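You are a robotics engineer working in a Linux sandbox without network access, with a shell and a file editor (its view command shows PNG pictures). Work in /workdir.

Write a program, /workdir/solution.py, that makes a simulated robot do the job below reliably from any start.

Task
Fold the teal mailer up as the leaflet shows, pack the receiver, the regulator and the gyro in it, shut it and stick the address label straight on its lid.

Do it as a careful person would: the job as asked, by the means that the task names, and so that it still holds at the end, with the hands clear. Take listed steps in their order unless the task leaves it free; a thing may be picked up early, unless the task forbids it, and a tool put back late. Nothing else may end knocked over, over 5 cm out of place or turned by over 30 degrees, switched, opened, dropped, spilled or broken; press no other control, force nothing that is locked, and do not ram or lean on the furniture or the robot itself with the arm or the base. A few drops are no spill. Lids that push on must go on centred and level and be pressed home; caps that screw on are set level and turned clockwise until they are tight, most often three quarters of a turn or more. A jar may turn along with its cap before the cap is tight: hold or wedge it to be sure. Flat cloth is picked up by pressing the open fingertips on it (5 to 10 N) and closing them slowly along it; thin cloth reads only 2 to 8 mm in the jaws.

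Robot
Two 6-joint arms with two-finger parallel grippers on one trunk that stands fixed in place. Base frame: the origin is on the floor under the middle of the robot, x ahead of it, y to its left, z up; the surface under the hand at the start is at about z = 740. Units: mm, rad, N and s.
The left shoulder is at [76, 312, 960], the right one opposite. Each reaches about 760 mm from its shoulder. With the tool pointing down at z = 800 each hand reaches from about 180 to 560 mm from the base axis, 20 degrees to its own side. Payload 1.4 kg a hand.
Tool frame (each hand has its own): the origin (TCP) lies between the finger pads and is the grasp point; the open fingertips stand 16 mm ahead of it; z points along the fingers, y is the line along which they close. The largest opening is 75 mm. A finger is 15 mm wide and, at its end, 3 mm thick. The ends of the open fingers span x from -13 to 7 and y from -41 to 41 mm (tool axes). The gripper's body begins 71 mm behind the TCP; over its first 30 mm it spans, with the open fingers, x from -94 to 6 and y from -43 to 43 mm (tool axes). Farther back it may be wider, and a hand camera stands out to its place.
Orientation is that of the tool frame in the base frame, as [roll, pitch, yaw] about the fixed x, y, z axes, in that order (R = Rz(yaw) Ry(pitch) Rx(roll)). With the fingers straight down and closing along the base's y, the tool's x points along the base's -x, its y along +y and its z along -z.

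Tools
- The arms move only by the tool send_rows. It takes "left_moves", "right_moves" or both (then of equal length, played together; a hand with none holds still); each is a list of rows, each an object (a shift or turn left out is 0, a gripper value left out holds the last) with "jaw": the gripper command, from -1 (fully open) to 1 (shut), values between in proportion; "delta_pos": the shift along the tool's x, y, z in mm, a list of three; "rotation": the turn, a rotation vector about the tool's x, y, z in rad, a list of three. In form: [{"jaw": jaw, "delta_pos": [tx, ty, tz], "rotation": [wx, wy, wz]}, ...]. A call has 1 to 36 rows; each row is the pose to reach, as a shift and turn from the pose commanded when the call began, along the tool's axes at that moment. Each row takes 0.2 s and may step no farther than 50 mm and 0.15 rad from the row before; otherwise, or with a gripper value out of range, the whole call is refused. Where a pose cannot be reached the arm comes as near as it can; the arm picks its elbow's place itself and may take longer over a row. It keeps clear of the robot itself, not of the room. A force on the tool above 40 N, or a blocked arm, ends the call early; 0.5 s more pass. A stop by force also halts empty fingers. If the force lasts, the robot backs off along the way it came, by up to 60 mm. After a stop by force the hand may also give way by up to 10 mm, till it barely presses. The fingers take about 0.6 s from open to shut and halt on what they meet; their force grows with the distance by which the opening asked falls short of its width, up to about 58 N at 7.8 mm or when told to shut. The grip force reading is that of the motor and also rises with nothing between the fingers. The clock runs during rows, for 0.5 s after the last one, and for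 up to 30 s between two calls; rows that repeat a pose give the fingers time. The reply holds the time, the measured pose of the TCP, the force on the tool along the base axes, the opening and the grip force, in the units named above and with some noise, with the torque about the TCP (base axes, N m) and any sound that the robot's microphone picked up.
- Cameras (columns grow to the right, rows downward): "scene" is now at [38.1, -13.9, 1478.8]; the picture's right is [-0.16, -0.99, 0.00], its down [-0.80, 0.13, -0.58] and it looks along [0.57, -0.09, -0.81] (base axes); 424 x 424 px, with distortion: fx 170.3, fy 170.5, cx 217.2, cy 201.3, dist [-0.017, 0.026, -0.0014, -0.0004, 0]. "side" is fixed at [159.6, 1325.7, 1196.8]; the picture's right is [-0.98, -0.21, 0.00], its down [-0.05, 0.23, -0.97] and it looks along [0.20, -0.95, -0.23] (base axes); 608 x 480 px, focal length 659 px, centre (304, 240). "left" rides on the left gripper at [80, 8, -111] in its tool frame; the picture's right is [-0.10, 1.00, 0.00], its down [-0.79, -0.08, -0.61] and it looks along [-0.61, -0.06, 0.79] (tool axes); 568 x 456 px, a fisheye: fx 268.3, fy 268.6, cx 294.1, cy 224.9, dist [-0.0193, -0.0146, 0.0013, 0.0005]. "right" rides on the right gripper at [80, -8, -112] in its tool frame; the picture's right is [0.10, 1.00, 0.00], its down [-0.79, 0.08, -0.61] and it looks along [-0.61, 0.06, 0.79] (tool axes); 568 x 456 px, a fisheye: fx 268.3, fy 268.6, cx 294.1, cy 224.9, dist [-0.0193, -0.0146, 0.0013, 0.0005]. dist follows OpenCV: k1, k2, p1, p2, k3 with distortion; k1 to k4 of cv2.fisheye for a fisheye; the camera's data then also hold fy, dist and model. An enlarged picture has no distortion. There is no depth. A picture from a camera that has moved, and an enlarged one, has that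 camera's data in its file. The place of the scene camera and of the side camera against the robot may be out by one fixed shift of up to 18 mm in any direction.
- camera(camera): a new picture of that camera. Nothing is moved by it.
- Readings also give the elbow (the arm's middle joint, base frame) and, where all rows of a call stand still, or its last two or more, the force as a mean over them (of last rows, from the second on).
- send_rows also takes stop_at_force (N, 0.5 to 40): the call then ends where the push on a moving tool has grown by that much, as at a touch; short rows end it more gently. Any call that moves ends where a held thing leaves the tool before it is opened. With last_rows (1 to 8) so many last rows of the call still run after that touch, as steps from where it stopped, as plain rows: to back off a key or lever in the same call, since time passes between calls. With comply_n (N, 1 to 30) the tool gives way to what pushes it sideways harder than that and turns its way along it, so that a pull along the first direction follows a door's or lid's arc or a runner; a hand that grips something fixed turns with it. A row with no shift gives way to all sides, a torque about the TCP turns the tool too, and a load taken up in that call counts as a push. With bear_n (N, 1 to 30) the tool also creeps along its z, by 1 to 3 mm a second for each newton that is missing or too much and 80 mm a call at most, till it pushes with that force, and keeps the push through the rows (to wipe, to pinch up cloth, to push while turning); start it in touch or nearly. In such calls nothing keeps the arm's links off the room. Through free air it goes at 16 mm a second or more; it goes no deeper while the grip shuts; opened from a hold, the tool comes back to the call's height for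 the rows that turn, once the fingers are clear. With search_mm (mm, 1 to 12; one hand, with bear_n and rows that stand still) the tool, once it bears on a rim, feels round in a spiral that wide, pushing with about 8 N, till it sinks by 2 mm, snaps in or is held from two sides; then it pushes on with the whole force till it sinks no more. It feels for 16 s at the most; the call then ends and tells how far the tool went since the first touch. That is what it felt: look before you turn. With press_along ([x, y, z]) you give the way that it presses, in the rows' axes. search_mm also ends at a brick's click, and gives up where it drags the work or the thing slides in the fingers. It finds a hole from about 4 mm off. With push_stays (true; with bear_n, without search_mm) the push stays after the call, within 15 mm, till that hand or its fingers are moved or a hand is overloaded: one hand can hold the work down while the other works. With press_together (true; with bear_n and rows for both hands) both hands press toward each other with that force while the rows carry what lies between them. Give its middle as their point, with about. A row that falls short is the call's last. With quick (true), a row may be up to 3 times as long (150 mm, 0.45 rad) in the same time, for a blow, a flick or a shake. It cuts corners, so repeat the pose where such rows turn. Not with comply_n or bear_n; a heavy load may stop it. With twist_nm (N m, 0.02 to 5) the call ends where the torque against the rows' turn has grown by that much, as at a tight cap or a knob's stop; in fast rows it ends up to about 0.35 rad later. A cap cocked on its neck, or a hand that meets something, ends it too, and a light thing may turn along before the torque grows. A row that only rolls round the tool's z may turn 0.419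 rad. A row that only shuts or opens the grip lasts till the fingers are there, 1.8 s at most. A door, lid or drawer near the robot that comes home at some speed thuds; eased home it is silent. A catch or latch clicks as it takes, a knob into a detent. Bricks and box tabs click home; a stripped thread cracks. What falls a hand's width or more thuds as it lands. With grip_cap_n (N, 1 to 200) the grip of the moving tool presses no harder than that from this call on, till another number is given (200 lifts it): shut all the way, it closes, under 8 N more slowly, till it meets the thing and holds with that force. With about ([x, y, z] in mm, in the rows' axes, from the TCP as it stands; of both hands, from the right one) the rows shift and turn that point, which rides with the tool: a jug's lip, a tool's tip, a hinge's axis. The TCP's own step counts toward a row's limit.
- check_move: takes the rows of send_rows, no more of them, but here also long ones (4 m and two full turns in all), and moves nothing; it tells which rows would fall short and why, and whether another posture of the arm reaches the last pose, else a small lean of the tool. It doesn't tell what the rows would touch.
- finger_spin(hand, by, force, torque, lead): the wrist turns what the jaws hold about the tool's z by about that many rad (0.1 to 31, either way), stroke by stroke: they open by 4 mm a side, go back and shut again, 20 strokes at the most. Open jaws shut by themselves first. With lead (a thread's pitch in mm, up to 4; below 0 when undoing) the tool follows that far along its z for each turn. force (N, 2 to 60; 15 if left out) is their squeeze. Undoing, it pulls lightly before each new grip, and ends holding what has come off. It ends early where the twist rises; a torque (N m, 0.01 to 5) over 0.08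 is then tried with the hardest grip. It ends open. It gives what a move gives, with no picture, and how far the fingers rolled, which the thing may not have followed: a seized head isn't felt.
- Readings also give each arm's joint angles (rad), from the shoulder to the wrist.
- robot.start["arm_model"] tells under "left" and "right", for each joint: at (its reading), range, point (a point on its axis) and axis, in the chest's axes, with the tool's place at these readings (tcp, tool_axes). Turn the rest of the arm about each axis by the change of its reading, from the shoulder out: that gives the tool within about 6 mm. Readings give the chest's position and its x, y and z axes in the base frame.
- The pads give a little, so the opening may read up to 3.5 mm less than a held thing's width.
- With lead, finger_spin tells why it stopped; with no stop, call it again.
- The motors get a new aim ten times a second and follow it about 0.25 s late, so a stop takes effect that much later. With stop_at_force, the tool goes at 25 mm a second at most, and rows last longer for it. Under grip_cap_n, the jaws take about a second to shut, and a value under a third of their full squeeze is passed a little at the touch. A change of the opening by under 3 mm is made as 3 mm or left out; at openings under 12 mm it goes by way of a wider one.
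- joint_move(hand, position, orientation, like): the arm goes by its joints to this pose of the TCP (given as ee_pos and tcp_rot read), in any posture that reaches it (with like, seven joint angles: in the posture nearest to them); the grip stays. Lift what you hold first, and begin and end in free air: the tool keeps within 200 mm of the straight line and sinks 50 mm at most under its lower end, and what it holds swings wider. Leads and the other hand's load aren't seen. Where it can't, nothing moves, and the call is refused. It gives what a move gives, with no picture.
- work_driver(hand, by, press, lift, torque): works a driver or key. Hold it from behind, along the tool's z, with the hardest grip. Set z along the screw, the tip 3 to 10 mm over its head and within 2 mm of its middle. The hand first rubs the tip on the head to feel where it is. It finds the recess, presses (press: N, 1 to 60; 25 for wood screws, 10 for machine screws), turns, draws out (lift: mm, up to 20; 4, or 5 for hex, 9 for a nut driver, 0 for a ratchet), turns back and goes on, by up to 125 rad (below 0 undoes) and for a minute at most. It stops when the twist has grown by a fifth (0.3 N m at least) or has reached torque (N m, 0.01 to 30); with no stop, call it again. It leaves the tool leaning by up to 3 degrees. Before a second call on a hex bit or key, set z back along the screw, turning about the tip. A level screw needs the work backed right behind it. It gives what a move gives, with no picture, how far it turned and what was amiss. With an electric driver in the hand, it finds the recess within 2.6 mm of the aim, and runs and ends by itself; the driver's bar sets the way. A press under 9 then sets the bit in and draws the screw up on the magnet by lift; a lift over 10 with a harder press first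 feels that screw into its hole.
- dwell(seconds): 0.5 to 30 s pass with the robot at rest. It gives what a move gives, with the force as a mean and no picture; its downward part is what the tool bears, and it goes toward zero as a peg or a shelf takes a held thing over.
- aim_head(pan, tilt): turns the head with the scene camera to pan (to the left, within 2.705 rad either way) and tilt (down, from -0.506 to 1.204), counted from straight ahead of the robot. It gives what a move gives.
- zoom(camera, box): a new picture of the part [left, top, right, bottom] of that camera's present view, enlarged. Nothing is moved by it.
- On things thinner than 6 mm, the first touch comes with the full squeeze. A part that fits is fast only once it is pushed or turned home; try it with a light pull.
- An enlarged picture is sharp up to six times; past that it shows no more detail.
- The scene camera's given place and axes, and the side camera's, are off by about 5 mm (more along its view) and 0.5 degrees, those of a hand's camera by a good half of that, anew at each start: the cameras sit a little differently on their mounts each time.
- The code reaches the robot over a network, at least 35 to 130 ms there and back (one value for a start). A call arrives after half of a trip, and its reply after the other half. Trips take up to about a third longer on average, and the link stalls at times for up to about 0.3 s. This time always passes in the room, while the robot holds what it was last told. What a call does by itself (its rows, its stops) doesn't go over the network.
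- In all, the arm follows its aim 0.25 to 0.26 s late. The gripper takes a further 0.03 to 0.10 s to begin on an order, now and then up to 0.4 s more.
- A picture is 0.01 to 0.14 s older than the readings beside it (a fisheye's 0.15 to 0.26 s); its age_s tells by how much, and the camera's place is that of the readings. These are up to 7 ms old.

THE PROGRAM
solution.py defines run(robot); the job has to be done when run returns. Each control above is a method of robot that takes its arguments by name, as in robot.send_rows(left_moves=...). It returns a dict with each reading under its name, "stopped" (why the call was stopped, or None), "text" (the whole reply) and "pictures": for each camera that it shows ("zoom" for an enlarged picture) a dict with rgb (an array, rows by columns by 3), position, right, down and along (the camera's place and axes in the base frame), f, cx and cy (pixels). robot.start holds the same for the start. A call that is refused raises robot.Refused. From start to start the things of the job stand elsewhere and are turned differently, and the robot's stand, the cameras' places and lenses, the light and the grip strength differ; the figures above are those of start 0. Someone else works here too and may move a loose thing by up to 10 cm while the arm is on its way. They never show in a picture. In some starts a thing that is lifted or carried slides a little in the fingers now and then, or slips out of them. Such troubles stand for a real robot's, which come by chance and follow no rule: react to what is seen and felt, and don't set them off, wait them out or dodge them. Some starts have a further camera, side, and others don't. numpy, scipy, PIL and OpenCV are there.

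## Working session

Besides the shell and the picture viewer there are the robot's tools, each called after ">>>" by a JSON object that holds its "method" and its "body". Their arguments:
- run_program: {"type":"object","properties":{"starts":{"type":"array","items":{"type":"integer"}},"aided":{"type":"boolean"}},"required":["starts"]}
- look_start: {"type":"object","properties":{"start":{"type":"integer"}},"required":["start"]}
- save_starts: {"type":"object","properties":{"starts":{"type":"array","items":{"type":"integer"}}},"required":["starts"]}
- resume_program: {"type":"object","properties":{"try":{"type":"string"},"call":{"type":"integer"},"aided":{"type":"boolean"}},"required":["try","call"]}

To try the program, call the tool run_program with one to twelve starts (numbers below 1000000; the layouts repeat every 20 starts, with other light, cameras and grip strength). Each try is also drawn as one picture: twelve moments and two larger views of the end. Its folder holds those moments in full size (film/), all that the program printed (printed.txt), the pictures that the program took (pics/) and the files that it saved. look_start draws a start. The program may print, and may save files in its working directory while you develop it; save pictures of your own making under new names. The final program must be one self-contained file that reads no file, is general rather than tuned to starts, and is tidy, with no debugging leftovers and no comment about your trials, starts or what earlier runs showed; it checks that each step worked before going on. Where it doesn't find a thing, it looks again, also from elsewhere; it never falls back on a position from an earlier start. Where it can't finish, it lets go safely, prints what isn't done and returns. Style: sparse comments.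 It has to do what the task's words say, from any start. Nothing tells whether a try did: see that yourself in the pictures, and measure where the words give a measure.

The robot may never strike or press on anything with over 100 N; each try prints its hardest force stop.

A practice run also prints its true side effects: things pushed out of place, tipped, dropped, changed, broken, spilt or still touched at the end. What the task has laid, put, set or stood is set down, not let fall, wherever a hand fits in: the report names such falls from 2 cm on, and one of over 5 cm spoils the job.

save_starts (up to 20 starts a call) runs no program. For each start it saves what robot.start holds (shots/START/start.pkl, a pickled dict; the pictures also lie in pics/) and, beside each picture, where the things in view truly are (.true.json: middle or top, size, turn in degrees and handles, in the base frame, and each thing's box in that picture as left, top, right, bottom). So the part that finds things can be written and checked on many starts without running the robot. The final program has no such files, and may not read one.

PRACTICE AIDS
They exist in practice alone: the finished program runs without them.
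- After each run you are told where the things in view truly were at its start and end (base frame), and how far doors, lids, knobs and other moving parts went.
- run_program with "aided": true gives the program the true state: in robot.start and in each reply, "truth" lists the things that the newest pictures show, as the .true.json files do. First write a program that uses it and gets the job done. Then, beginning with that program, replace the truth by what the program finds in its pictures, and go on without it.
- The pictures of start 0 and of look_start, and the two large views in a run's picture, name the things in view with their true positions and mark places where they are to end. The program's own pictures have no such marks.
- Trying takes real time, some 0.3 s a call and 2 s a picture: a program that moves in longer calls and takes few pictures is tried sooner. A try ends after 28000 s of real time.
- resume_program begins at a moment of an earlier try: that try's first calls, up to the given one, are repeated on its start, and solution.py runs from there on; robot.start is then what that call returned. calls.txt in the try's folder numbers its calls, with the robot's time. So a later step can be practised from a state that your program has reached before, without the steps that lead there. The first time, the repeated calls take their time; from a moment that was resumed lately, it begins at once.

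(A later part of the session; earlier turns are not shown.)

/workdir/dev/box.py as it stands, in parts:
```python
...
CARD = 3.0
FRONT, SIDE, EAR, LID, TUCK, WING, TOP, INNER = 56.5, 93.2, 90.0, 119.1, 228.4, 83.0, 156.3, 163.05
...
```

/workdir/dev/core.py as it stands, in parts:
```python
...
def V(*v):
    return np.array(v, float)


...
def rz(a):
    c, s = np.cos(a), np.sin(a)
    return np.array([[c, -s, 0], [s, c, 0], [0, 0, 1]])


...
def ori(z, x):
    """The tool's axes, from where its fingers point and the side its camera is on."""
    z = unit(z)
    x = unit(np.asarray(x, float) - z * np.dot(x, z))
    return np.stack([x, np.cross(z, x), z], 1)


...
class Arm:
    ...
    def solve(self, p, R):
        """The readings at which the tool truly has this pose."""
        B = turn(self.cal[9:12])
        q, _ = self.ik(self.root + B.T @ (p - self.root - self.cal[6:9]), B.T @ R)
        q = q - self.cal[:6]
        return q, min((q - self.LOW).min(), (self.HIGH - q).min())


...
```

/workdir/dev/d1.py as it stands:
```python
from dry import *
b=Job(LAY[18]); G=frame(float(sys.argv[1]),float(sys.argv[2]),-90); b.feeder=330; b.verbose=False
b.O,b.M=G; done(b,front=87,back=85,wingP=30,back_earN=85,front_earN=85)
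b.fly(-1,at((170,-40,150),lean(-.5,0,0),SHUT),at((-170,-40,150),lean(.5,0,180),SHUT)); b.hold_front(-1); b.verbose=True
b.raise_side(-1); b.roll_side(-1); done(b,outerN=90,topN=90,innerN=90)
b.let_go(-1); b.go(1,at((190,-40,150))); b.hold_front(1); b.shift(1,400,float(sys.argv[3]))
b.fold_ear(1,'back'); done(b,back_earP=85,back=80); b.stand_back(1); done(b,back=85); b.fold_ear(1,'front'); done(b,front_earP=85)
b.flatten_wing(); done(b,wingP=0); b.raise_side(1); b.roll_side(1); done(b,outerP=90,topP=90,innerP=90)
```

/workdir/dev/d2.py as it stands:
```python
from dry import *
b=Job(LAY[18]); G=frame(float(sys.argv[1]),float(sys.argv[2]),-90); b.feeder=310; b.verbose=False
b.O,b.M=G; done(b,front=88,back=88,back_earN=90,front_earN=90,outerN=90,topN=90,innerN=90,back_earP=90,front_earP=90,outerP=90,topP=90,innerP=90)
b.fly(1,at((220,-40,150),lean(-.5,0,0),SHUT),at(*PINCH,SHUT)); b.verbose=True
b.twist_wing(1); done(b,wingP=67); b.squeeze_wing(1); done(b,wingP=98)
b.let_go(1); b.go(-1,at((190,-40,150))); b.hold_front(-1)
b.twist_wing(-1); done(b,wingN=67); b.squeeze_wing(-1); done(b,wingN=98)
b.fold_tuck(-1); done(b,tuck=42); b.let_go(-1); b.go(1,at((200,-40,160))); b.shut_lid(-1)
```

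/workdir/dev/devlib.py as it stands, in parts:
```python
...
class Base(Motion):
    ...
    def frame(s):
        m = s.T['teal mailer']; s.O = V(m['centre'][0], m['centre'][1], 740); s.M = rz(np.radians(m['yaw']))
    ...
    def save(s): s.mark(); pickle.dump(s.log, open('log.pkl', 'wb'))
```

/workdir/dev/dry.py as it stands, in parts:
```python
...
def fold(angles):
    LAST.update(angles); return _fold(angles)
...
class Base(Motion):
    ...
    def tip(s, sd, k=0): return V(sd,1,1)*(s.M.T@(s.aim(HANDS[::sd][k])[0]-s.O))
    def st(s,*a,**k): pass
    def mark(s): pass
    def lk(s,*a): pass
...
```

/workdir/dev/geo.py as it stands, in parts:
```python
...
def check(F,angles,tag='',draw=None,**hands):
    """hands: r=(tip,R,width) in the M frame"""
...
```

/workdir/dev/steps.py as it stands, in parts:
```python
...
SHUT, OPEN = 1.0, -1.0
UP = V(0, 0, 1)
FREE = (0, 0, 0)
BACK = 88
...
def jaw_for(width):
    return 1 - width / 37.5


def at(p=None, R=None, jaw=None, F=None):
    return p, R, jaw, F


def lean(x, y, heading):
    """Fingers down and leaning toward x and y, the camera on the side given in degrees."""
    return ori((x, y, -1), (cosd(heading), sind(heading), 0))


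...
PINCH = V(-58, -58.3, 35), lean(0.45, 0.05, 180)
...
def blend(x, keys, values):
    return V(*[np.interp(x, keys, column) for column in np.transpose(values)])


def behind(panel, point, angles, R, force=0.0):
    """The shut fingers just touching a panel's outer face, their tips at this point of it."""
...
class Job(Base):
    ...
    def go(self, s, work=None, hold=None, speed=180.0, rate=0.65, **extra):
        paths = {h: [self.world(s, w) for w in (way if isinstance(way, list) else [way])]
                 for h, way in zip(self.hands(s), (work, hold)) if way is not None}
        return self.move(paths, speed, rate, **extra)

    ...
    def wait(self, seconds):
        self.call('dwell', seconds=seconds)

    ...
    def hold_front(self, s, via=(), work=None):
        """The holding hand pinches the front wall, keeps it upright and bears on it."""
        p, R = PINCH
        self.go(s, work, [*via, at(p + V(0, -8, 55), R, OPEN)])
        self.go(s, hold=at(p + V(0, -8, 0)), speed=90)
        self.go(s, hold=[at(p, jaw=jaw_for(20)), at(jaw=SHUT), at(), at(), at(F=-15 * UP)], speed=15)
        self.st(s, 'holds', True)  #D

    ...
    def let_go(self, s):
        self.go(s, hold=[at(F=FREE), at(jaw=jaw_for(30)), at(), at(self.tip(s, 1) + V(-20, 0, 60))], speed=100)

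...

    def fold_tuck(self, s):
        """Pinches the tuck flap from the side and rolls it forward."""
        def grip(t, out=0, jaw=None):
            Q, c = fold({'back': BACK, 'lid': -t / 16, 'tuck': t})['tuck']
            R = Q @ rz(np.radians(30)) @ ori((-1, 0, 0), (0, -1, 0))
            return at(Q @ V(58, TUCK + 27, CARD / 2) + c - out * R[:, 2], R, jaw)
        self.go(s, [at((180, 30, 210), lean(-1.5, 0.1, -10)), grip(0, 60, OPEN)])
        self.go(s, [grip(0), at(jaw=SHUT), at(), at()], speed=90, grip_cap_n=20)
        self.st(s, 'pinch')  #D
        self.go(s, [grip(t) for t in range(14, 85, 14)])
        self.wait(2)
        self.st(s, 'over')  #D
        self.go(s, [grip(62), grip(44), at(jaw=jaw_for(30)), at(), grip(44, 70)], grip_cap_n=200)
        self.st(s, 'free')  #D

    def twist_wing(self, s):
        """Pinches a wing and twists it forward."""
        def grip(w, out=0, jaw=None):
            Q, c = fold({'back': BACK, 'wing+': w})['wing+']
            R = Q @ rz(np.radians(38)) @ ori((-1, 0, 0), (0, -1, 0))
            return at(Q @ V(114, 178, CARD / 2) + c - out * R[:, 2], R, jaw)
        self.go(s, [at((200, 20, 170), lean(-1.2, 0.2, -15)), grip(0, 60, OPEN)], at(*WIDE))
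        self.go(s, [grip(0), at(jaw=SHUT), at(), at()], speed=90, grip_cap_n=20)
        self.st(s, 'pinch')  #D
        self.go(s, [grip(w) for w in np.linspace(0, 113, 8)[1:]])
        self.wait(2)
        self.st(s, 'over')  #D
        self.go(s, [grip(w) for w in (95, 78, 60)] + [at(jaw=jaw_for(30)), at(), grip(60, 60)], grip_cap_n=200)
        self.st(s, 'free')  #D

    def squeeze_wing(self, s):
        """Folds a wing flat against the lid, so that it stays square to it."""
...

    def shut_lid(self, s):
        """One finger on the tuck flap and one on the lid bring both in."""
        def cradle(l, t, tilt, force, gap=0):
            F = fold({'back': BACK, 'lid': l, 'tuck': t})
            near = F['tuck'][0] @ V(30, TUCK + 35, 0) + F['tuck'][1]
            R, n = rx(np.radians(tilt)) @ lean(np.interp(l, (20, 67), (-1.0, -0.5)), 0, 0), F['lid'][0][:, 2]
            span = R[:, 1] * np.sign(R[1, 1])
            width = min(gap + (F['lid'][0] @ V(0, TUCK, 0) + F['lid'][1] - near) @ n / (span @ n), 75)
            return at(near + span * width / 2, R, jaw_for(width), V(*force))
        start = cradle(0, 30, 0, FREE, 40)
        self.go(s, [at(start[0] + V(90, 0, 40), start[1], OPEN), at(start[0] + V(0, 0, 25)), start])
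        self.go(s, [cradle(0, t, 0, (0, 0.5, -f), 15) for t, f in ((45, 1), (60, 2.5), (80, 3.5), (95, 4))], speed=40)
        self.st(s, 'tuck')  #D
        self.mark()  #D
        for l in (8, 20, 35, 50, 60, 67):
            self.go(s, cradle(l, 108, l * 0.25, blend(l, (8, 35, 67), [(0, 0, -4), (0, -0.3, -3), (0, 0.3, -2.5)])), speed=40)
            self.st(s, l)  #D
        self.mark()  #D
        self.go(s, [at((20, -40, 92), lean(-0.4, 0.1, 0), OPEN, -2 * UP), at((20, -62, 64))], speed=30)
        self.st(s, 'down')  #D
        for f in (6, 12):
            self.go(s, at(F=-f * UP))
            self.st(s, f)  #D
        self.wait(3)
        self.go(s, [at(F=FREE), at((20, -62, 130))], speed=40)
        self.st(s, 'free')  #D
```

>>> {"method": "resume_program", "body": {"try": "062_start18", "call": 152, "aided": true}}

```text
start 18: the program ran to its end; ended at 465 s after 35 calls; force stops 0; side effects: none; picture: runs/067_start18/film.png
truly, at the start (base frame, mm): teal mailer middle [311.0, -14.0, 741.0], turned -72.0 degrees; receiver middle [422.0, 374.0, 752.0], turned -10.0 degrees; teal mailer inside top [315.0, -13.0, 743.0], turned -72.0 degrees; regulator middle [412.0, 300.0, 753.0], turned -3.0 degrees; gyro middle [432.0, 449.0, 752.0], turned -1.0 degrees; address label middle [358.0, -368.0, 815.0], turned -70.0 degrees; teal mailer front wall middle [227.0, -40.0, 741.0], turned to 0.0 degrees (shut 90.0, open 0.0); sunscreen middle [265.0, 585.0, 781.0], turned -100.0 degrees; teal mailer right front ear middle [263.0, -150.0, 741.0], turned to -0.0 degrees (shut 90.0, open 0.0); teal mailer right outer wall middle [349.0, -133.0, 741.0], turned to -0.0 degrees (shut 90.0, open 0.0); teal mailer right wall top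 middle [359.0, -166.0, 741.0], turned to 0.0 degrees (shut 90.0, open 0.0); teal mailer back wall middle [395.0, 13.0, 741.0], turned to -0.0 degrees (shut 90.0, open 0.0); teal mailer left front ear middle [194.0, 69.0, 741.0], turned to -0.0 degrees (shut 90.0, open 0.0); teal mailer right back ear middle [428.0, -97.0, 741.0], turned to 0.0 degrees (shut 90.0, open 0.0); teal mailer left outer wall middle [273.0, 105.0, 741.0], turned to -0.0 degrees (shut 90.0, open 0.0); teal mailer right inner wall middle [370.0, -199.0, 741.0], turned to 0.0 degrees (shut 90.0, open 0.0)
truly, at the end (base frame, mm): teal mailer middle [403.0, 16.0, 741.0], turned -89.0 degrees; receiver middle [422.0, 374.0, 752.0], turned -10.0 degrees; teal mailer inside top [407.0, 16.0, 743.0], turned -89.0 degrees; regulator middle [412.0, 300.0, 753.0], turned -3.0 degrees; gyro middle [432.0, 449.0, 752.0], turned -1.0 degrees; address label middle [358.0, -368.0, 815.0], turned -70.0 degrees; teal mailer left lid wing middle [460.0, 123.0, 860.0], turned to -1.2 degrees (shut 90.0, open 0.0); teal mailer tuck flap middle [464.0, 18.0, 942.0], turned to -0.1 degrees (shut 90.0, open 0.0); teal mailer right lid wing middle [441.0, -61.0, 860.0], turned to 98.7 degrees (shut 90.0, open 0.0); teal mailer right wall top middle [405.0, -74.0, 805.0], turned to 81.5 degrees (shut 90.0, open 0.0); teal mailer left wall top middle [401.0, 106.0, 804.0], turned to 92.2 degrees (shut 90.0, open 0.0); teal mailer lid middle [462.0, 18.0, 859.0], turned to -0.8 degrees (shut 90.0, open 0.0); teal mailer right outer wall middle [405.0, -77.0, 773.0], turned to 89.6 degrees (shut 90.0, open 0.0); teal mailer right inner wall middle [405.0, -70.0, 775.0], turned to 97.7 degrees (shut 90.0, open 0.0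); teal mailer right back ear middle [437.0, -73.0, 772.0], turned to 89.5 degrees (shut 90.0, open 0.0); teal mailer left outer wall middle [400.0, 110.0, 773.0], turned to 89.6 degrees (shut 90.0, open 0.0)
truly, parts that move: teal mailer front wall turns from 90 (shut) to 0 (open) degrees: 0 at the start, 0 to 89.3 on the way, 89.1 at the end; teal mailer right front ear turns from 90 (shut) to 0 (open) degrees: -0 at the start, -0 to 89.5 on the way, 89.5 at the end; teal mailer right outer wall turns from 90 (shut) to 0 (open) degrees: -0 at the start, -0 to 89.6 on the way, 89.6 at the end; teal mailer right wall top turns from 90 (shut) to 0 (open) degrees: 0 at the start, 0 to 81.5 on the way, 81.5 at the end; teal mailer back wall turns from 90 (shut) to 0 (open) degrees: -0 at the start, -0 to 89.6 on the way, 89.2 at the end; teal mailer left front ear turns from 90 (shut) to 0 (open) degrees: -0 at the start, -0 to -0 on the way, -0 at the end; teal mailer right back ear turns from 90 (shut) to 0 (open) degrees: 0 at the start, 0 to 89.5 on the way, 89.5 at the end; teal mailer left outer wall turns from 90 (shut) to 0 (open) degrees: -0 at the start, -0 to 89.6 on the way, 89.6 at the end
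[154] pinch  r 115,57,118 d -1,4,5 F 1,-1,0 w2 box -2,-1,6 0 t3 F=89 Lt=93 Li=86 Lo=90 Rt=81 Rbe=90 Ro=90 Ri=98 B=89
[156] over  r 67,22,116 d 4,10,8 F 0,-1,-2 w3 box -4,-2,4 -1 t2 Rw=109 F=88 Rt=81 Lt=93 Li=86 Lo=90 L=-5 Ri=98 Ro=90 Rbe=90
[157] free  r 121,-4,165 d 1,-1,-2 F -1,2,0 w30 box -5,-2,4 0 t2 F=89 Lt=93 Li=86 Lo=90 Rw=60 Rt=81 B=89 Ro=90
[159] swept  r 56,41,123 d 0,6,3 F 2,0,1 w34 box -7,0,4 1 t2 Rw=122 F=89 Lt=93 Li=86 Lo=90 Rt=81 L=-2 Rbe=90 Ri=98 Ro=90
[161] over  r 52,55,121 d -4,2,5 F 2,-1,-1 w6 box -8,-1,3 1 t1 Rw=172 F=88 Lt=93 Li=87 Lo=90 L=-2 Rt=81 Rbe=90 Ri=98
[162] free  r 170,29,159 d 0,1,1 F 0,-1,0 w60 box -8,-1,3 1 t2 F=89 Lt=93 Li=87 Lo=90 Rw=99 B=90 Rt=81 Ri=98
[163] look  r 170,29,159 d 0,1,1 F 0,-1,0 w60 box -8,-1,3 1 t2 F=89 Lt=93 Li=87 Lo=90 Rw=99 B=90 Rt=81 Ri=98
MARK 163
[168] holds  l 191,-38,153 d -1,-2,-3 F 0,-2,0 w30 r -62,-61,31 d 4,2,4 F 1,-1,17 w2 box -5,-1,4 0 t2 Rfe=90 Ri=98 Rt=81 Ro=90 F=89 Rbe=90 Rw=99 B=90 Lt=93
[170] pinch  l 113,59,119 d 1,1,4 F 0,0,1 box -2,0,23 0 t12 Rfe=90 Ri=98 Rt=81 Ro=90 F=89 Lt=93 Lo=90 Rbe=90 Li=87
[172] over  l 69,32,124 d 2,0,0 F 1,-1,0 box -2,0,23 0 t12 Rfe=90 Lt=93 Ri=98 Rt=81 Ro=90 Li=87 Lo=90 F=89 Rbe=90
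[173] free  l 121,-4,165 d 1,-1,-3 F -1,1,0 w30 box -2,-1,23 0 t12 Rfe=90 Ri=98 Rt=81 Ro=90 F=89 Lt=93 Rbe=90 Lo=90 Li=87
[175] swept  l 51,45,130 d 5,2,-4 F 1,1,0 w34 box -2,-1,23 0 t12 Rfe=90 Lt=93 Ri=98 Rt=81 Ro=90 F=89 Li=87 Lo=90
[177] over  l 48,56,127 d 0,1,-1 F 0,-1,1 w3 box -2,0,23 0 t12 Rfe=90 Ri=98 Rt=81 Ro=90 Lt=92 F=89 L=-2 Li=87 Lo=90
[178] free  l 170,30,163 d 0,0,-3 F -1,-2,0 w60 box -2,0,22 0 t12 Rfe=90 Ri=98 Rt=81 Ro=90 F=89 Rbe=90 Rw=99 Lt=92 B=89
[179] look  r 68,-61,37 d -12,3,3 F 0,0,15 w2 box -2,0,22 0 t12 Rfe=90 Ri=98 Rt=81 Ro=90 F=89 Rbe=90 Rw=99 Lt=92 B=89
MARK 179
[181] pinch  l 57,62,199 d 1,2,1 F -1,1,0 w2 box -2,0,22 0 t12 Ri=98 Rt=82 Ro=90 F=89 Rbe=90 L=-4 Rw=99 Lt=92
[182]  ! stopped in row 11 (left hand): the held thing left the tool; the commanded pose is now the measured one
[183] over  l 59,46,181 d 0,0,0 F 1,1,0 box -2,0,22 -1 t12 Ri=98 Rt=82 Ro=90 F=89 Lt=92 Rbe=90 Rw=99
[184] free  l 119,29,222 d 0,0,-1 F -1,1,-1 w30 box -2,0,22 -1 t12 Ri=98 Rt=82 Ro=90 F=89 Rbe=90 Rw=99 B=89 Lt=92
[187] look  r 201,-42,160 d -1,2,0 F 0,2,0 w30 box 7,3,1 0 Rw=99 Rt=82 Lt=92 Ro=90 Ri=98 Rbe=90 Lo=90
MARK 187
MARK 187
```

```bash
cd /workdir; sed -i '/^WIDE = /d; s/, at(\*WIDE))/)/; s/^PINCH = .*/PINCH = V(-56, -58.3, 38), lean(0.75, 0.05, 180)/' dev/steps.py; cd dev; python3 d2.py 400 20; python3 d1.py 400 0 60; cd ..; cat > dev/e.py <<'E'
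def run(robot):
    b = Job(robot)
    def look(P, half):
        b.lk('scene', P, half); b.st(1, 'look'); b.mark()
    b.let_go(1); b.go(-1,at((190,-40,150))); look((0,0,100), 150); b.frame(); b.hold_front(-1)
    b.twist_wing(-1); b.squeeze_wing(-1); look((0,0,100), 150)
    b.fold_tuck(-1); b.let_go(-1); b.go(1,at((200,-40,160))); look((0,0,100), 150)
    b.frame(); b.shut_lid(1); look((0,0,70), 150)
    b.save()
E
./mk dev/e.py 67 163
```

```text
t 0 {'front': 88, 'back': 88, 'back_earN': 90, 'front_earN': 90, 'outerN': 90, 'topN': 90, 'innerN': 90, 'back_earP': 90, 'front_earP': 90, 'outerP': 90, 'topP': 90, 'innerP': 90}
  twist_wing:355 gap=17
t 19 {'wingP': 67}
t 32 {'wingP': 98}
t 57 {'wingN': 67}
  squeeze_wing:371 l m=14j6
t 70 {'wingN': 98}
  fold_tuck:340 l m=10j4
t 82 {'tuck': 42}
  shut_lid:384 l m=12j4
t 0 {'front': 87, 'back': 85, 'wingP': 30, 'back_earN': 85, 'front_earN': 85}
  pry:92 l finger:table=13
  raise_side:262 l finger:table=16
t 53 {'outerN': 90, 'topN': 90, 'innerN': 90}
  fold_ear:246 r elbow=33
t 88 {'back_earP': 85, 'back': 80}
t 95 {'back': 85}
t 110 {'front_earP': 85}
  flatten_wing:232 r body:tuck=4
t 119 {'wingP': 0}
  pry:92 r finger:table=13
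  raise_side:260 r feeder=10
  raise_side:262 r feeder=16 r finger:table=16
t 161 {'outerP': 90, 'topP': 90, 'innerP': 90}
```

>>> {"method": "resume_program", "body": {"try": "067_start18", "call": 163, "aided": true}}

```text
start 18: the program ran to its end; ended at 491 s after 39 calls; force stops 0; side effects: none; picture: runs/068_start18/film.png
truly, at the start (base frame, mm): teal mailer middle [311.0, -14.0, 741.0], turned -72.0 degrees; receiver middle [422.0, 374.0, 752.0], turned -10.0 degrees; teal mailer inside top [315.0, -13.0, 743.0], turned -72.0 degrees; regulator middle [412.0, 300.0, 753.0], turned -3.0 degrees; gyro middle [432.0, 449.0, 752.0], turned -1.0 degrees; address label middle [358.0, -368.0, 815.0], turned -70.0 degrees; teal mailer front wall middle [227.0, -40.0, 741.0], turned to 0.0 degrees (shut 90.0, open 0.0); sunscreen middle [265.0, 585.0, 781.0], turned -100.0 degrees; teal mailer right front ear middle [263.0, -150.0, 741.0], turned to -0.0 degrees (shut 90.0, open 0.0); teal mailer right outer wall middle [349.0, -133.0, 741.0], turned to -0.0 degrees (shut 90.0, open 0.0); teal mailer right wall top middle [359.0, -166.0, 741.0], turned to 0.0 degrees (shut 90.0, open 0.0); teal mailer back wall middle [395.0, 13.0, 741.0], turned to -0.0 degrees (shut 90.0, open 0.0); teal mailer left front ear middle [194.0, 69.0, 741.0], turned to -0.0 degrees (shut 90.0, open 0.0); teal mailer right back ear middle [428.0, -97.0, 741.0], turned to 0.0 degrees (shut 90.0, open 0.0); teal mailer left outer wall middle [273.0, 105.0, 741.0], turned to -0.0 degrees (shut 90.0, open 0.0); teal mailer right inner wall middle [370.0, -199.0, 741.0], turned to 0.0 degrees (shut 90.0, open 0.0)
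truly, at the end (base frame, mm): teal mailer middle [256.0, 117.0, 741.0], turned -118.0 degrees; receiver middle [422.0, 374.0, 752.0], turned -10.0 degrees; teal mailer inside top [259.0, 115.0, 743.0], turned -118.0 degrees; regulator middle [412.0, 300.0, 753.0], turned -3.0 degrees; gyro middle [432.0, 449.0, 752.0], turned -1.0 degrees; address label middle [358.0, -368.0, 815.0], turned -70.0 degrees; teal mailer right lid wing middle [237.0, 38.0, 853.0], turned to 98.5 degrees (shut 90.0, open 0.0); teal mailer lid middle [293.0, 97.0, 858.0], turned to 11.8 degrees (shut 90.0, open 0.0); teal mailer tuck flap middle [263.0, 113.0, 928.0], turned to 40.4 degrees (shut 90.0, open 0.0); teal mailer back wall middle [305.0, 91.0, 773.0], turned to 91.2 degrees (shut 90.0, open 0.0); teal mailer right back ear middle [241.0, 23.0, 771.0], turned to 89.5 degrees (shut 90.0, open 0.0); teal mailer right wall top middle [214.0, 37.0, 805.0], turned to 81.4 degrees (shut 90.0, open 0.0); teal mailer left lid wing middle [310.0, 178.0, 853.0], turned to 97.4 degrees (shut 90.0, open 0.0); teal mailer right inner wall middle [215.0, 41.0, 775.0], turned to 97.9 degrees (shut 90.0, open 0.0); teal mailer right outer wall middle [212.0, 34.0, 773.0], turned to 89.6 degrees (shut 90.0, open 0.0); teal mailer left wall top middle [297.0, 197.0, 804.0], turned to 92.2 degrees (shut 90.0, open 0.0)
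truly, parts that move: teal mailer front wall turns from 90 (shut) to 0 (open) degrees: 0 at the start, 0 to 89.5 on the way, 89.5 at the end; teal mailer right front ear turns from 90 (shut) to 0 (open) degrees: -0 at the start, -0 to 89.5 on the way, 89.5 at the end; teal mailer right outer wall turns from 90 (shut) to 0 (open) degrees: -0 at the start, -0 to 89.6 on the way, 89.6 at the end; teal mailer right wall top turns from 90 (shut) to 0 (open) degrees: 0 at the start, 0 to 81.4 on the way, 81.4 at the end; teal mailer back wall turns from 90 (shut) to 0 (open) degrees: -0 at the start, -0 to 91.2 on the way, 91.2 at the end; teal mailer left front ear turns from 90 (shut) to 0 (open) degrees: -0 at the start, -0 to -0 on the way, -0 at the end; teal mailer right back ear turns from 90 (shut) to 0 (open) degrees: 0 at the start, 0 to 89.5 on the way, 89.5 at the end; teal mailer left outer wall turns from 90 (shut) to 0 (open) degrees: -0 at the start, -0 to 89.6 on the way, 89.6 at the end
2,0,4 0 t2 Ri=98 Rt=81 Ro=90 F=89 Lw=61 Rbe=90 Rw=99 Lt=92 B=89 Lo=90
[176] swept  l 53,43,127 d 3,4,-1 F 2,0,0 w34 box 2,0,3 0 t2 Lw=134 Ri=98 Rt=81 Ro=90 F=89 L=-3 Lt=92 Rbe=90 Li=87
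[178] over  l 48,56,125 d 0,1,1 F 1,0,0 w7 box 3,0,2 0 t1 Lw=172 Ri=98 Rt=81 Ro=90 F=88 Lt=92 Rbe=90 Li=87
[179] free  l 170,31,161 d 0,-1,-1 F -1,-2,0 w60 box 3,0,3 0 t2 Ri=98 Rt=81 Ro=90 F=89 Rbe=90 Lw=98 Rw=99 B=89 Lt=92
[180] look  r 60,-62,33 d -4,3,5 F 0,-2,18 w2 box 3,0,3 0 t2 Ri=98 Rt=81 Ro=90 F=89 Rbe=90 Lw=98 Rw=99 B=89 Lt=92
MARK 180
[182] pinch  l 57,61,197 d 1,2,3 F 0,-1,1 w3 box 3,0,3 0 t2 Ri=98 Rt=81 Ro=90 F=89 Lw=98 Rbe=90 L=-3 Rw=99 B=90
[184] over  l 57,44,179 d 1,2,0 F 2,-1,2 w3 box 3,0,1 -1 Lw=98 Ri=98 Rt=81 Ro=90 F=87 T=78 Rbe=90 L=-2 Rw=99 Lt=92
[185] free  l 119,28,223 d -1,0,-2 F -1,0,-1 w30 box 3,0,3 -1 t2 Ri=98 Rt=81 Ro=90 F=89 Rbe=90 Rw=99 Lw=98 B=89 T=42
[188] look  r 202,-39,160 d -2,-1,0 F -1,-1,-2 w30 box 3,-1,1 0 Lw=98 T=42 Rw=99 Rt=81 Lt=92 Ro=90 Ri=98 Rbe=90 Lo=90
MARK 188
[190] tuck  r 36,54,175 d -6,-1,-2 F 2,-1,6 w51 box -1,-12,1 -4 T=42 L=7 Rw=99 Lw=98 Rt=81 B=91 Rbe=90 Ri=98 Lt=92 Ro=90
MARK 190
[191] 8  r 26,36,174 d 4,-4,-14 F -1,2,9 w35 box -1,-12,1 -4 T=42 L=12 Rw=99 Lw=98 Rt=81 B=91 Rbe=90 Ri=98 Ro=90 Lt=92
[192] 20  r 34,8,147 d -4,5,3 F 1,0,0 w35 box -10,-64,1 -27 L=7 T=42 Rw=99 Lw=98 B=91 Rt=81 Rbe=90 Ri=98 Lt=92 Ro=90
[193] 35  r 41,-14,119 d -11,9,14 F 0,3,0 w39 box -12,-69,1 -29 L=9 Rw=99 T=42 B=91 Rt=81 Lw=98 Rbe=90 Ri=98 Ro=90 Lt=92
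[194] 50  r 40,-23,100 d -10,6,10 F -1,3,1 w43 box -20,-84,1 -34 L=14 Rw=99 B=91 T=41 Rt=81 Rbe=90 Lw=98 Ri=98 Ro=90 Lt=92
[195] 60  r 38,-26,87 d -8,5,8 F -1,3,1 w48 box -28,-97,1 -41 L=17 B=91 Rw=99 Lw=98 Rbe=90 T=41 Rt=81 Ri=98 Ro=90 Lt=92
[196] 67  r 35,-26,79 d -5,5,4 F 3,-1,3 w53 box -30,-98,1 -42 L=24 B=91 Rw=99 Rbe=90 Lw=98 Rt=81 Ri=98 T=41 Lt=92 Ro=90
MARK 196
[197] down  r 26,-61,59 d -6,-1,5 F 0,2,2 w75 box -75,-134,3 -35 t1 B=91 L=16 Rbe=90 Rw=99 Rt=81 Ri=98 Ro=90 Lw=98 T=41 Lt=92
[198] 6  r 35,-69,51 d -15,7,13 F 1,2,2 w75 box -75,-134,2 -35 B=91 Rbe=90 L=20 Rw=99 Rt=81 Ri=98 Ro=90 Lw=98 T=41 F=90
[199] 12  r 50,-83,35 d -30,21,29 F 1,1,3 w74 box -75,-134,2 -36 Rbe=90 B=91 Rw=98 Rt=81 Ri=98 Ro=90 L=25 Lw=98 T=40 F=90
[201] free  r 21,-61,129 d -1,-1,1 F -1,0,-1 w75 box -91,-139,1 -29 Rw=98 L=12 T=40 B=91 Rbe=90 Rt=81 Lw=97 Ri=98 Ro=90 Lt=92
[202] look  r 21,-61,129 d -1,-1,1 F -1,0,-1 w75 box -91,-139,1 -29 Rw=98 L=12 T=40 B=91 Rbe=90 Rt=81 Lw=97 Ri=98 Ro=90 Lt=92
MARK 202
MARK 202
```

```bash
cd /workdir/dev; cat > t14.py <<'E'
from dry import *
import itertools
A=dict(front=88,back=88); A.update({k+s:90 for k in('back ear','front ear','outer','top','inner') for s in '+-'}); A['wing+']=A['wing-']=98
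def grip(t,dl,r,x=58):
    Q, c = fold({'back': BACK, 'lid': -t / 30, 'tuck': t})['tuck']
    R = Q @ rz(np.radians(dl)) @ ori((-1, 0, 0), (0, -1, 0))
    return (Q @ V(x, TUCK + r, CARD / 2) + c, R, 3)
for yb in (20,-30):
 F=frame(400,yb,-90)
 for dl in (30,15,0):
  for t in (0,60,105):
    check(F,{**A,'tuck':t,'lid':-t/30},f'{yb} {dl} {t}',None,r=grip(t,dl,34),l=(*PINCH,3))
E
python3 t14.py | sed 's/| l m[0-9]*(j.) plank[0-9]*//'
```

```text
20 30 0 | r m32(j5) plank289 finger:tuck=0  finger:front=-1 | gap 127 finger-body
20 30 60 | r m32(j3) plank161 finger:tuck=0  finger:front=-1 | gap 103 finger-body
20 30 105 | r m-25(j4) plank37 finger:tuck=0  finger:front=-1 | gap 94 finger-body
20 15 0 | r m18(j5) plank281 finger:tuck=0  finger:front=-1 | gap 126 finger-body
20 15 60 | r m29(j5) plank157 finger:tuck=0  finger:front=-1 | gap 104 finger-body
20 15 105 | r m-17(j4) plank76 finger:tuck=0  finger:front=-1 | gap 98 finger-body
20 0 0 | r m9(j5) plank225 finger:tuck=0  finger:front=-1 | gap 124 finger-body
20 0 60 | r m11(j4) plank155 finger:tuck=0  finger:front=-1 | gap 105 finger-body
20 0 105 | r m-2(j4) plank124 finger:tuck=0  finger:front=-1 | gap 99 finger-body
-30 30 0 | r m29(j5) plank289 finger:tuck=0  finger:front=-1 | gap 125 finger-wrist
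-30 30 60 | r m29(j3) plank164 finger:tuck=0  finger:front=-1 | gap 103 finger-body
-30 30 105 | r m-31(j4) plank36 finger:tuck=0  finger:front=-1 | gap 94 finger-body
-30 15 0 | r m14(j5) plank281 finger:tuck=0  finger:front=-1 | gap 126 finger-body
-30 15 60 | r m21(j5) plank165 finger:tuck=0  finger:front=-1 | gap 104 finger-body
-30 15 105 | r m-21(j4) plank78 finger:tuck=0  finger:front=-1 | gap 98 finger-body
-30 0 0 | r m2(j5) plank225 finger:tuck=0  finger:front=-1 | gap 124 finger-body
-30 0 60 | r m3(j5) plank158 finger:tuck=0  finger:front=-1 | gap 105 finger-body
-30 0 105 | r m-4(j4) plank127 finger:tuck=0  finger:front=-1 | gap 99 finger-body
```

```bash
cd /workdir/dev; cat > t14.py <<'E'
from dry import *
import itertools
A=dict(front=88,back=88); A.update({k+s:90 for k in('back ear','front ear','outer','top','inner') for s in '+-'}); A['wing+']=A['wing-']=98
def grip(t,dl,r,x=58):
    Q, c = fold({'back': BACK, 'lid': -t / 4.4, 'tuck': t})['tuck']
    R = Q @ rz(np.radians(dl)) @ ori((-1, 0, 0), (0, -1, 0))
    return (Q @ V(x, TUCK + r, CARD / 2) + c, R, 3)
for yb in (20,-30):
 F=frame(400,yb,-90)
 for dl in (30,20,12):
  for t in (0,60,85,105):
    check(F,{**A,'tuck':t,'lid':-t/4.4},f'{yb} {dl} {t}',None,r=grip(t,dl,34))
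E
python3 t14.py | sed 's/| l m[0-9]*(j.) plank[0-9]*//'
```

```text
20 30 0 | r m32(j5) plank289 finger:tuck=0
20 30 60 | r m45(j3) plank212 finger:tuck=0
20 30 85 | r m34(j3) plank146 finger:tuck=0
20 30 105 | r m9(j4) plank99 finger:tuck=0
20 20 0 | r m22(j5) plank283 finger:tuck=0
20 20 60 | r m33(j5) plank206 finger:tuck=0
20 20 85 | r m30(j4) plank151 finger:tuck=0
20 20 105 | r m9(j4) plank117 finger:tuck=0
20 12 0 | r m15(j5) plank278 finger:tuck=0
20 12 60 | r m23(j5) plank200 finger:tuck=0
20 12 85 | r m25(j5) plank159 finger:tuck=0
20 12 105 | r m10(j4) plank135 finger:tuck=0
-30 30 0 | r m29(j5) plank289 finger:tuck=0
-30 30 60 | r m39(j5) plank218 finger:tuck=0
-30 30 85 | r m31(j3) plank150 finger:tuck=0
-30 30 105 | r m7(j4) plank101 finger:tuck=0
-30 20 0 | r m19(j5) plank283 finger:tuck=0
-30 20 60 | r m25(j5) plank214 finger:tuck=0
-30 20 85 | r m27(j5) plank157 finger:tuck=0
-30 20 105 | r m9(j4) plank120 finger:tuck=0
-30 12 0 | r m11(j5) plank279 finger:tuck=0
-30 12 60 | r m16(j5) plank211 finger:tuck=0
-30 12 85 | r m17(j5) plank166 finger:tuck=0
-30 12 105 | r m10(j4) plank139 finger:tuck=0
```

```bash
cd /workdir; python3 - <<'E'
s=open('dev/steps.py').read()
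a=s.index("    def fold_tuck(self, s):"); b=s.index("    def twist_wing")
s=s[:a]+'''    def fold_tuck(self, s):
        """Pinches the tuck flap from the side and rolls it forward."""
        def grip(t, out=0, pull=0):
            Q, c = fold({'back': BACK, 'lid': -t / 4.2 if pull else -3, 'tuck': t})['tuck']
            R = Q @ rz(np.radians(26)) @ ori((-1, 0, 0), (0, -1, 0))
            return at(Q @ V(58, TUCK + 33, CARD / 2) + c - out * R[:, 2], R, F=(0, pull, 0))
        self.go(s, [at((180, 30, 210), lean(-1.5, 0.1, -10), OPEN), grip(0, 60)])
        self.go(s, [grip(0), at(jaw=SHUT), at(), at()], speed=90, grip_cap_n=20)
        self.st(s, 'pinch')  #D
        self.go(s, [grip(t, pull=0.4 + t / 90) for t in np.linspace(0, 110, 9)[1:]])
        self.wait(3)
        self.st(s, 'over')  #D
        self.go(s, [grip(88, pull=0.7), grip(60), at(jaw=jaw_for(24)), at(), grip(60, 70)], grip_cap_n=200)
        self.st(s, 'free')  #D

'''+s[b:]
a=s.index("    def shut_lid(self, s):")
s=s[:a]+'''    def shut_lid(self, s):
        """One hand backs the box while the other steers the tuck flap in behind the front wall."""
        def push(l, t, load=1.0):
            R = lean(*blend(l + t, (60, 110, 160), [(-1.2, 0, -10), (-0.9, 0.2, -20), (-0.9, 0.75, -35)]))
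            p, R, jaw, _ = behind('tuck', (-15, TUCK + 42), {'back': BACK, 'lid': l, 'tuck': t}, R)
            F = fold({'back': BACK, 'lid': l, 'tuck': t})
            levers = [np.cross(V(1, 0, 0), p - F[n][0] @ V(0, y, 0) - F[n][1])[1:] for n, y in (('lid', LID), ('tuck', TUCK))]
            moments = min(19 + 2 * l, 61 + 0.7 * l), 0.4 * min(19 + 2 * l, 90) + 1.9 * max(t - 58, 0)
            return at(p, R, jaw, load * V(0, *np.linalg.solve(levers, moments)))
        stop = behind('back', (-15, 104), {'back': BACK}, ori((0.85, -0.25, -0.5), (0, -1, 0)))
        start = push(0, 58, 0)
        self.go(s, [at(start[0] + V(90, 0, 25), start[1], SHUT), at(start[0] + V(8, 4, 14))],
                [at(stop[0] + V(-130, 15, 60), stop[1], SHUT), at(stop[0] + V(0, 15, 0))])
        self.go(s, start, stop, speed=30)
        self.st(s, 'start', True)  #D
        for way in (((12, 58), (25, 58), (38, 60)), ((47, 70), (50, 80)), ((51, 92), (52, 108)), ((60, 108), (67, 105))):
            self.go(s, [push(*lt) for lt in way], [at(F=(0, min(-push(*lt)[3][1], 0), 0)) for lt in way], speed=35)
            self.st(s, way[-1], True)  #D
        self.mark()  #D
        self.go(s, [at(F=FREE), at(self.tip(s) + V(0, -25, 10)), at((10, -70, 140), lean(-0.5, 0.2, -20))], at(F=FREE), speed=60)
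        self.st(s, 'off')  #D
        self.mark()  #D
        self.go(s, [at((0, -28, 125)), at((0, -30, 100), F=-2 * UP), at((0, -40, 68), F=-3 * UP)], speed=35)
        self.st(s, 'down')  #D
        for f in (6, 12):
            self.go(s, at(F=-f * UP))
            self.st(s, f)  #D
        self.wait(3)
        self.go(s, [at(F=FREE), at((0, -40, 130))], [at(stop[0] + V(0, 15, 0)), at(stop[0] + V(-130, 15, 60))], speed=60)
        self.st(s, 'free')  #D
'''
open('dev/steps.py','w').write(s)
E
cd dev; sed -i 's/done(b,tuck=42); b.let_go(-1); b.go(1,at((200,-40,160))); b.shut_lid(-1)/done(b,tuck=58); b.let_go(-1); b.go(1,at((200,-40,160))); b.shut_lid(1)/' d2.py; python3 d2.py 400 20 -f| sed -n '/wingN.: 98/,$p'
```

```text
t 70 {'wingN': 98}
  fold_tuck:337 r finger:front=-1 r finger:top+=1 l m=16j4
  fold_tuck:338 r finger:front=-1 r finger:top+=1 l finger:tuck=-1
  fold_tuck:340 r finger:front=-1 r finger:top+=1 l m=4j4 l finger:tuck=-1 l finger:wing-=-1
  fold_tuck:343 r finger:front=-1 r finger:top+=1 l finger:tuck=-1
t 84 {'tuck': 58}
  let_go:317 r finger:front=-1 r finger:top+=1
  shut_lid:385 l m=-20j4 l elbow=-3
  shut_lid:387 r finger:tuck=1 l elbow=30 l finger:back=0
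  shut_lid:390 l elbow=30 r finger:tuck=0 l finger:back=0
  shut_lid:390 l elbow=30 r finger:tuck=1 l finger:back=0
  shut_lid:390 r finger:tuck=0 l elbow=30 l finger:back=0
  shut_lid:390 r finger:tuck=0 l elbow=30 l finger:back=0 r finger:front=0
  shut_lid:393 r finger:tuck=1 r finger:front=0 l elbow=30 l finger:back=0
  shut_lid:396 r finger:tuck=-1 l finger:back=0 r finger:lid=-0
  shut_lid:399 r finger:lid=-0 r finger:tuck=-1 l finger:back=0
  shut_lid:399 r finger:lid=-0 r finger:tuck=-1 l finger:back=0
  shut_lid:402 l m=-20j4 l elbow=-3 r finger:lid=-0 r finger:tuck=-1
```

```bash
cd /workdir/dev; cat > t14.py <<'E'
from dry import *
A=dict(front=88,back=88); A.update({k+s:90 for k in('back ear','front ear','outer','top','inner') for s in '+-'}); A['wing+']=A['wing-']=98; A['tuck']=58
for yb in (20,):
 F=frame(400,yb,-90)
 for x,z,cx in ((-15,(0.85,-.25,-.5),0),(-30,(.75,-.1,-.65),0),(-30,(.75,0,-.65),0),(-30,(.8,0.1,-.55),0),(-35,(.7,-.1,-.75),-.3)):
    p,R,_,_=behind('back',(x,104),{'back':88},ori(z,(cx,-1,0)))
    for d in ((0,0,0),(0,15,0),(-30,25,45),(-80,30,45),(-60,25,100),(-100,-40,120)):
        check(F,A,f'{x} {z} {d} {p}',None,l=(p+d,R,0))
E
python3 t14.py
```

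```text
-15 (0.85, -0.25, -0.5) (0, 0, 0) [-15.   66.1  48.7] | l m26(j4) plank205 finger:back=1
-15 (0.85, -0.25, -0.5) (0, 15, 0) [-15.   66.1  48.7] | l m15(j3) plank194
-15 (0.85, -0.25, -0.5) (-30, 25, 45) [-15.   66.1  48.7] | l m-8(j3) plank197
-15 (0.85, -0.25, -0.5) (-80, 30, 45) [-15.   66.1  48.7] | l m-24(j4) plank200
-15 (0.85, -0.25, -0.5) (-60, 25, 100) [-15.   66.1  48.7] | l m-26(j4) plank212 finger:lid=9
-15 (0.85, -0.25, -0.5) (-100, -40, 120) [-15.   66.1  48.7] | l m1(j4) plank225
-30 (0.75, -0.1, -0.65) (0, 0, 0) [-30.   66.2  48.7] | l m39(j5) plank219 finger:back=0 body:lid=5
-30 (0.75, -0.1, -0.65) (0, 15, 0) [-30.   66.2  48.7] | l m39(j5) plank229
-30 (0.75, -0.1, -0.65) (-30, 25, 45) [-30.   66.2  48.7] | l m29(j4) plank236
-30 (0.75, -0.1, -0.65) (-80, 30, 45) [-30.   66.2  48.7] | l m20(j4) plank234
-30 (0.75, -0.1, -0.65) (-60, 25, 100) [-30.   66.2  48.7] | l m14(j4) plank246
-30 (0.75, -0.1, -0.65) (-100, -40, 120) [-30.   66.2  48.7] | l m20(j4) plank216
-30 (0.75, 0, -0.65) (0, 0, 0) [-30.   66.7  48.7] | l m41(j5) plank207 finger:lid=-1 body:lid=-1
-30 (0.75, 0, -0.65) (0, 15, 0) [-30.   66.7  48.7] | l m41(j5) plank222 finger:lid=13 body:lid=13
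-30 (0.75, 0, -0.65) (-30, 25, 45) [-30.   66.7  48.7] | l m40(j5) plank235
-30 (0.75, 0, -0.65) (-80, 30, 45) [-30.   66.7  48.7] | l m35(j4) plank240
-30 (0.75, 0, -0.65) (-60, 25, 100) [-30.   66.7  48.7] | l m30(j4) plank250
-30 (0.75, 0, -0.65) (-100, -40, 120) [-30.   66.7  48.7] | l m31(j4) plank203
-30 (0.8, 0.1, -0.55) (0, 0, 0) [-30.   72.2  48.5] | l m37(j5) plank197 finger:lid=-1 body:wing-=-1
-30 (0.8, 0.1, -0.55) (0, 15, 0) [-30.   72.2  48.5] | l m37(j5) plank212 finger:lid=12 body:wing-=9
-30 (0.8, 0.1, -0.55) (-30, 25, 45) [-30.   72.2  48.5] | l m35(j5) plank225
-30 (0.8, 0.1, -0.55) (-80, 30, 45) [-30.   72.2  48.5] | l m33(j5) plank230
-30 (0.8, 0.1, -0.55) (-60, 25, 100) [-30.   72.2  48.5] | l m34(j5) plank238
-30 (0.8, 0.1, -0.55) (-100, -40, 120) [-30.   72.2  48.5] | l m33(j5) plank187
-35 (0.7, -0.1, -0.75) (0, 0, 0) [-35.   66.7  48.7] | l m42(j4) plank219 finger:back=0 body:lid=-1
-35 (0.7, -0.1, -0.75) (0, 15, 0) [-35.   66.7  48.7] | l m38(j4) plank231 body:lid=12
-35 (0.7, -0.1, -0.75) (-30, 25, 45) [-35.   66.7  48.7] | l m25(j4) plank238
-35 (0.7, -0.1, -0.75) (-80, 30, 45) [-35.   66.7  48.7] | l m19(j4) plank238
-35 (0.7, -0.1, -0.75) (-60, 25, 100) [-35.   66.7  48.7] | l m12(j4) plank247
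-35 (0.7, -0.1, -0.75) (-100, -40, 120) [-35.   66.7  48.7] | l m19(j4) plank219
```

```bash
cd /workdir; python3 - <<'E'
s=open('dev/steps.py').read()
s=s.replace("behind('tuck', (-15, TUCK + 42)","behind('tuck', (-20, TUCK + 42)").replace("behind('back', (-15, 104), {'back': BACK}, ori((0.85, -0.25, -0.5), (0, -1, 0)))","behind('back', (-30, 104), {'back': BACK}, ori((0.78, -0.1, -0.6), (0, -1, 0)))")
s=s.replace("[at(stop[0] + V(-130, 15, 60), stop[1], SHUT), at(stop[0] + V(0, 15, 0))])","[at(stop[0] + V(-100, 22, 50), stop[1], SHUT), at(stop[0] + V(0, 14, 0))])")
s=s.replace("[at(stop[0] + V(0, 15, 0)), at(stop[0] + V(-130, 15, 60))]","[at(stop[0] + V(0, 14, 0)), at(stop[0] + V(-100, 22, 50))]").replace("np.linspace(0, 110, 9)","np.linspace(0, 108, 9)")
open('dev/steps.py','w').write(s)
E
cd dev; python3 d2.py 400 20 | sed -n '/wingN.: 98/,$p'; cd ..;  cat > dev/e.py <<'E'
def run(robot):
    b = Job(robot)
    def look(P, half):
        b.lk('scene', P, half); b.st(1, 'look'); b.mark()
    b.fold_tuck(-1); b.let_go(-1); b.go(1,at((200,-40,160))); look((0,0,100), 150)
    b.frame(); b.shut_lid(1); look((0,0,70), 150)
    b.save()
E
./mk dev/e.py 68 180
```

```text
t 70 {'wingN': 98}
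  fold_tuck:337 l m=16j4
  fold_tuck:340 l m=6j4
t 84 {'tuck': 58}
  shut_lid:385 l m=17j4 l elbow=37
  shut_lid:387 l body:lid=6 l body:wing-=6
  shut_lid:402 l m=17j4 l elbow=37
```

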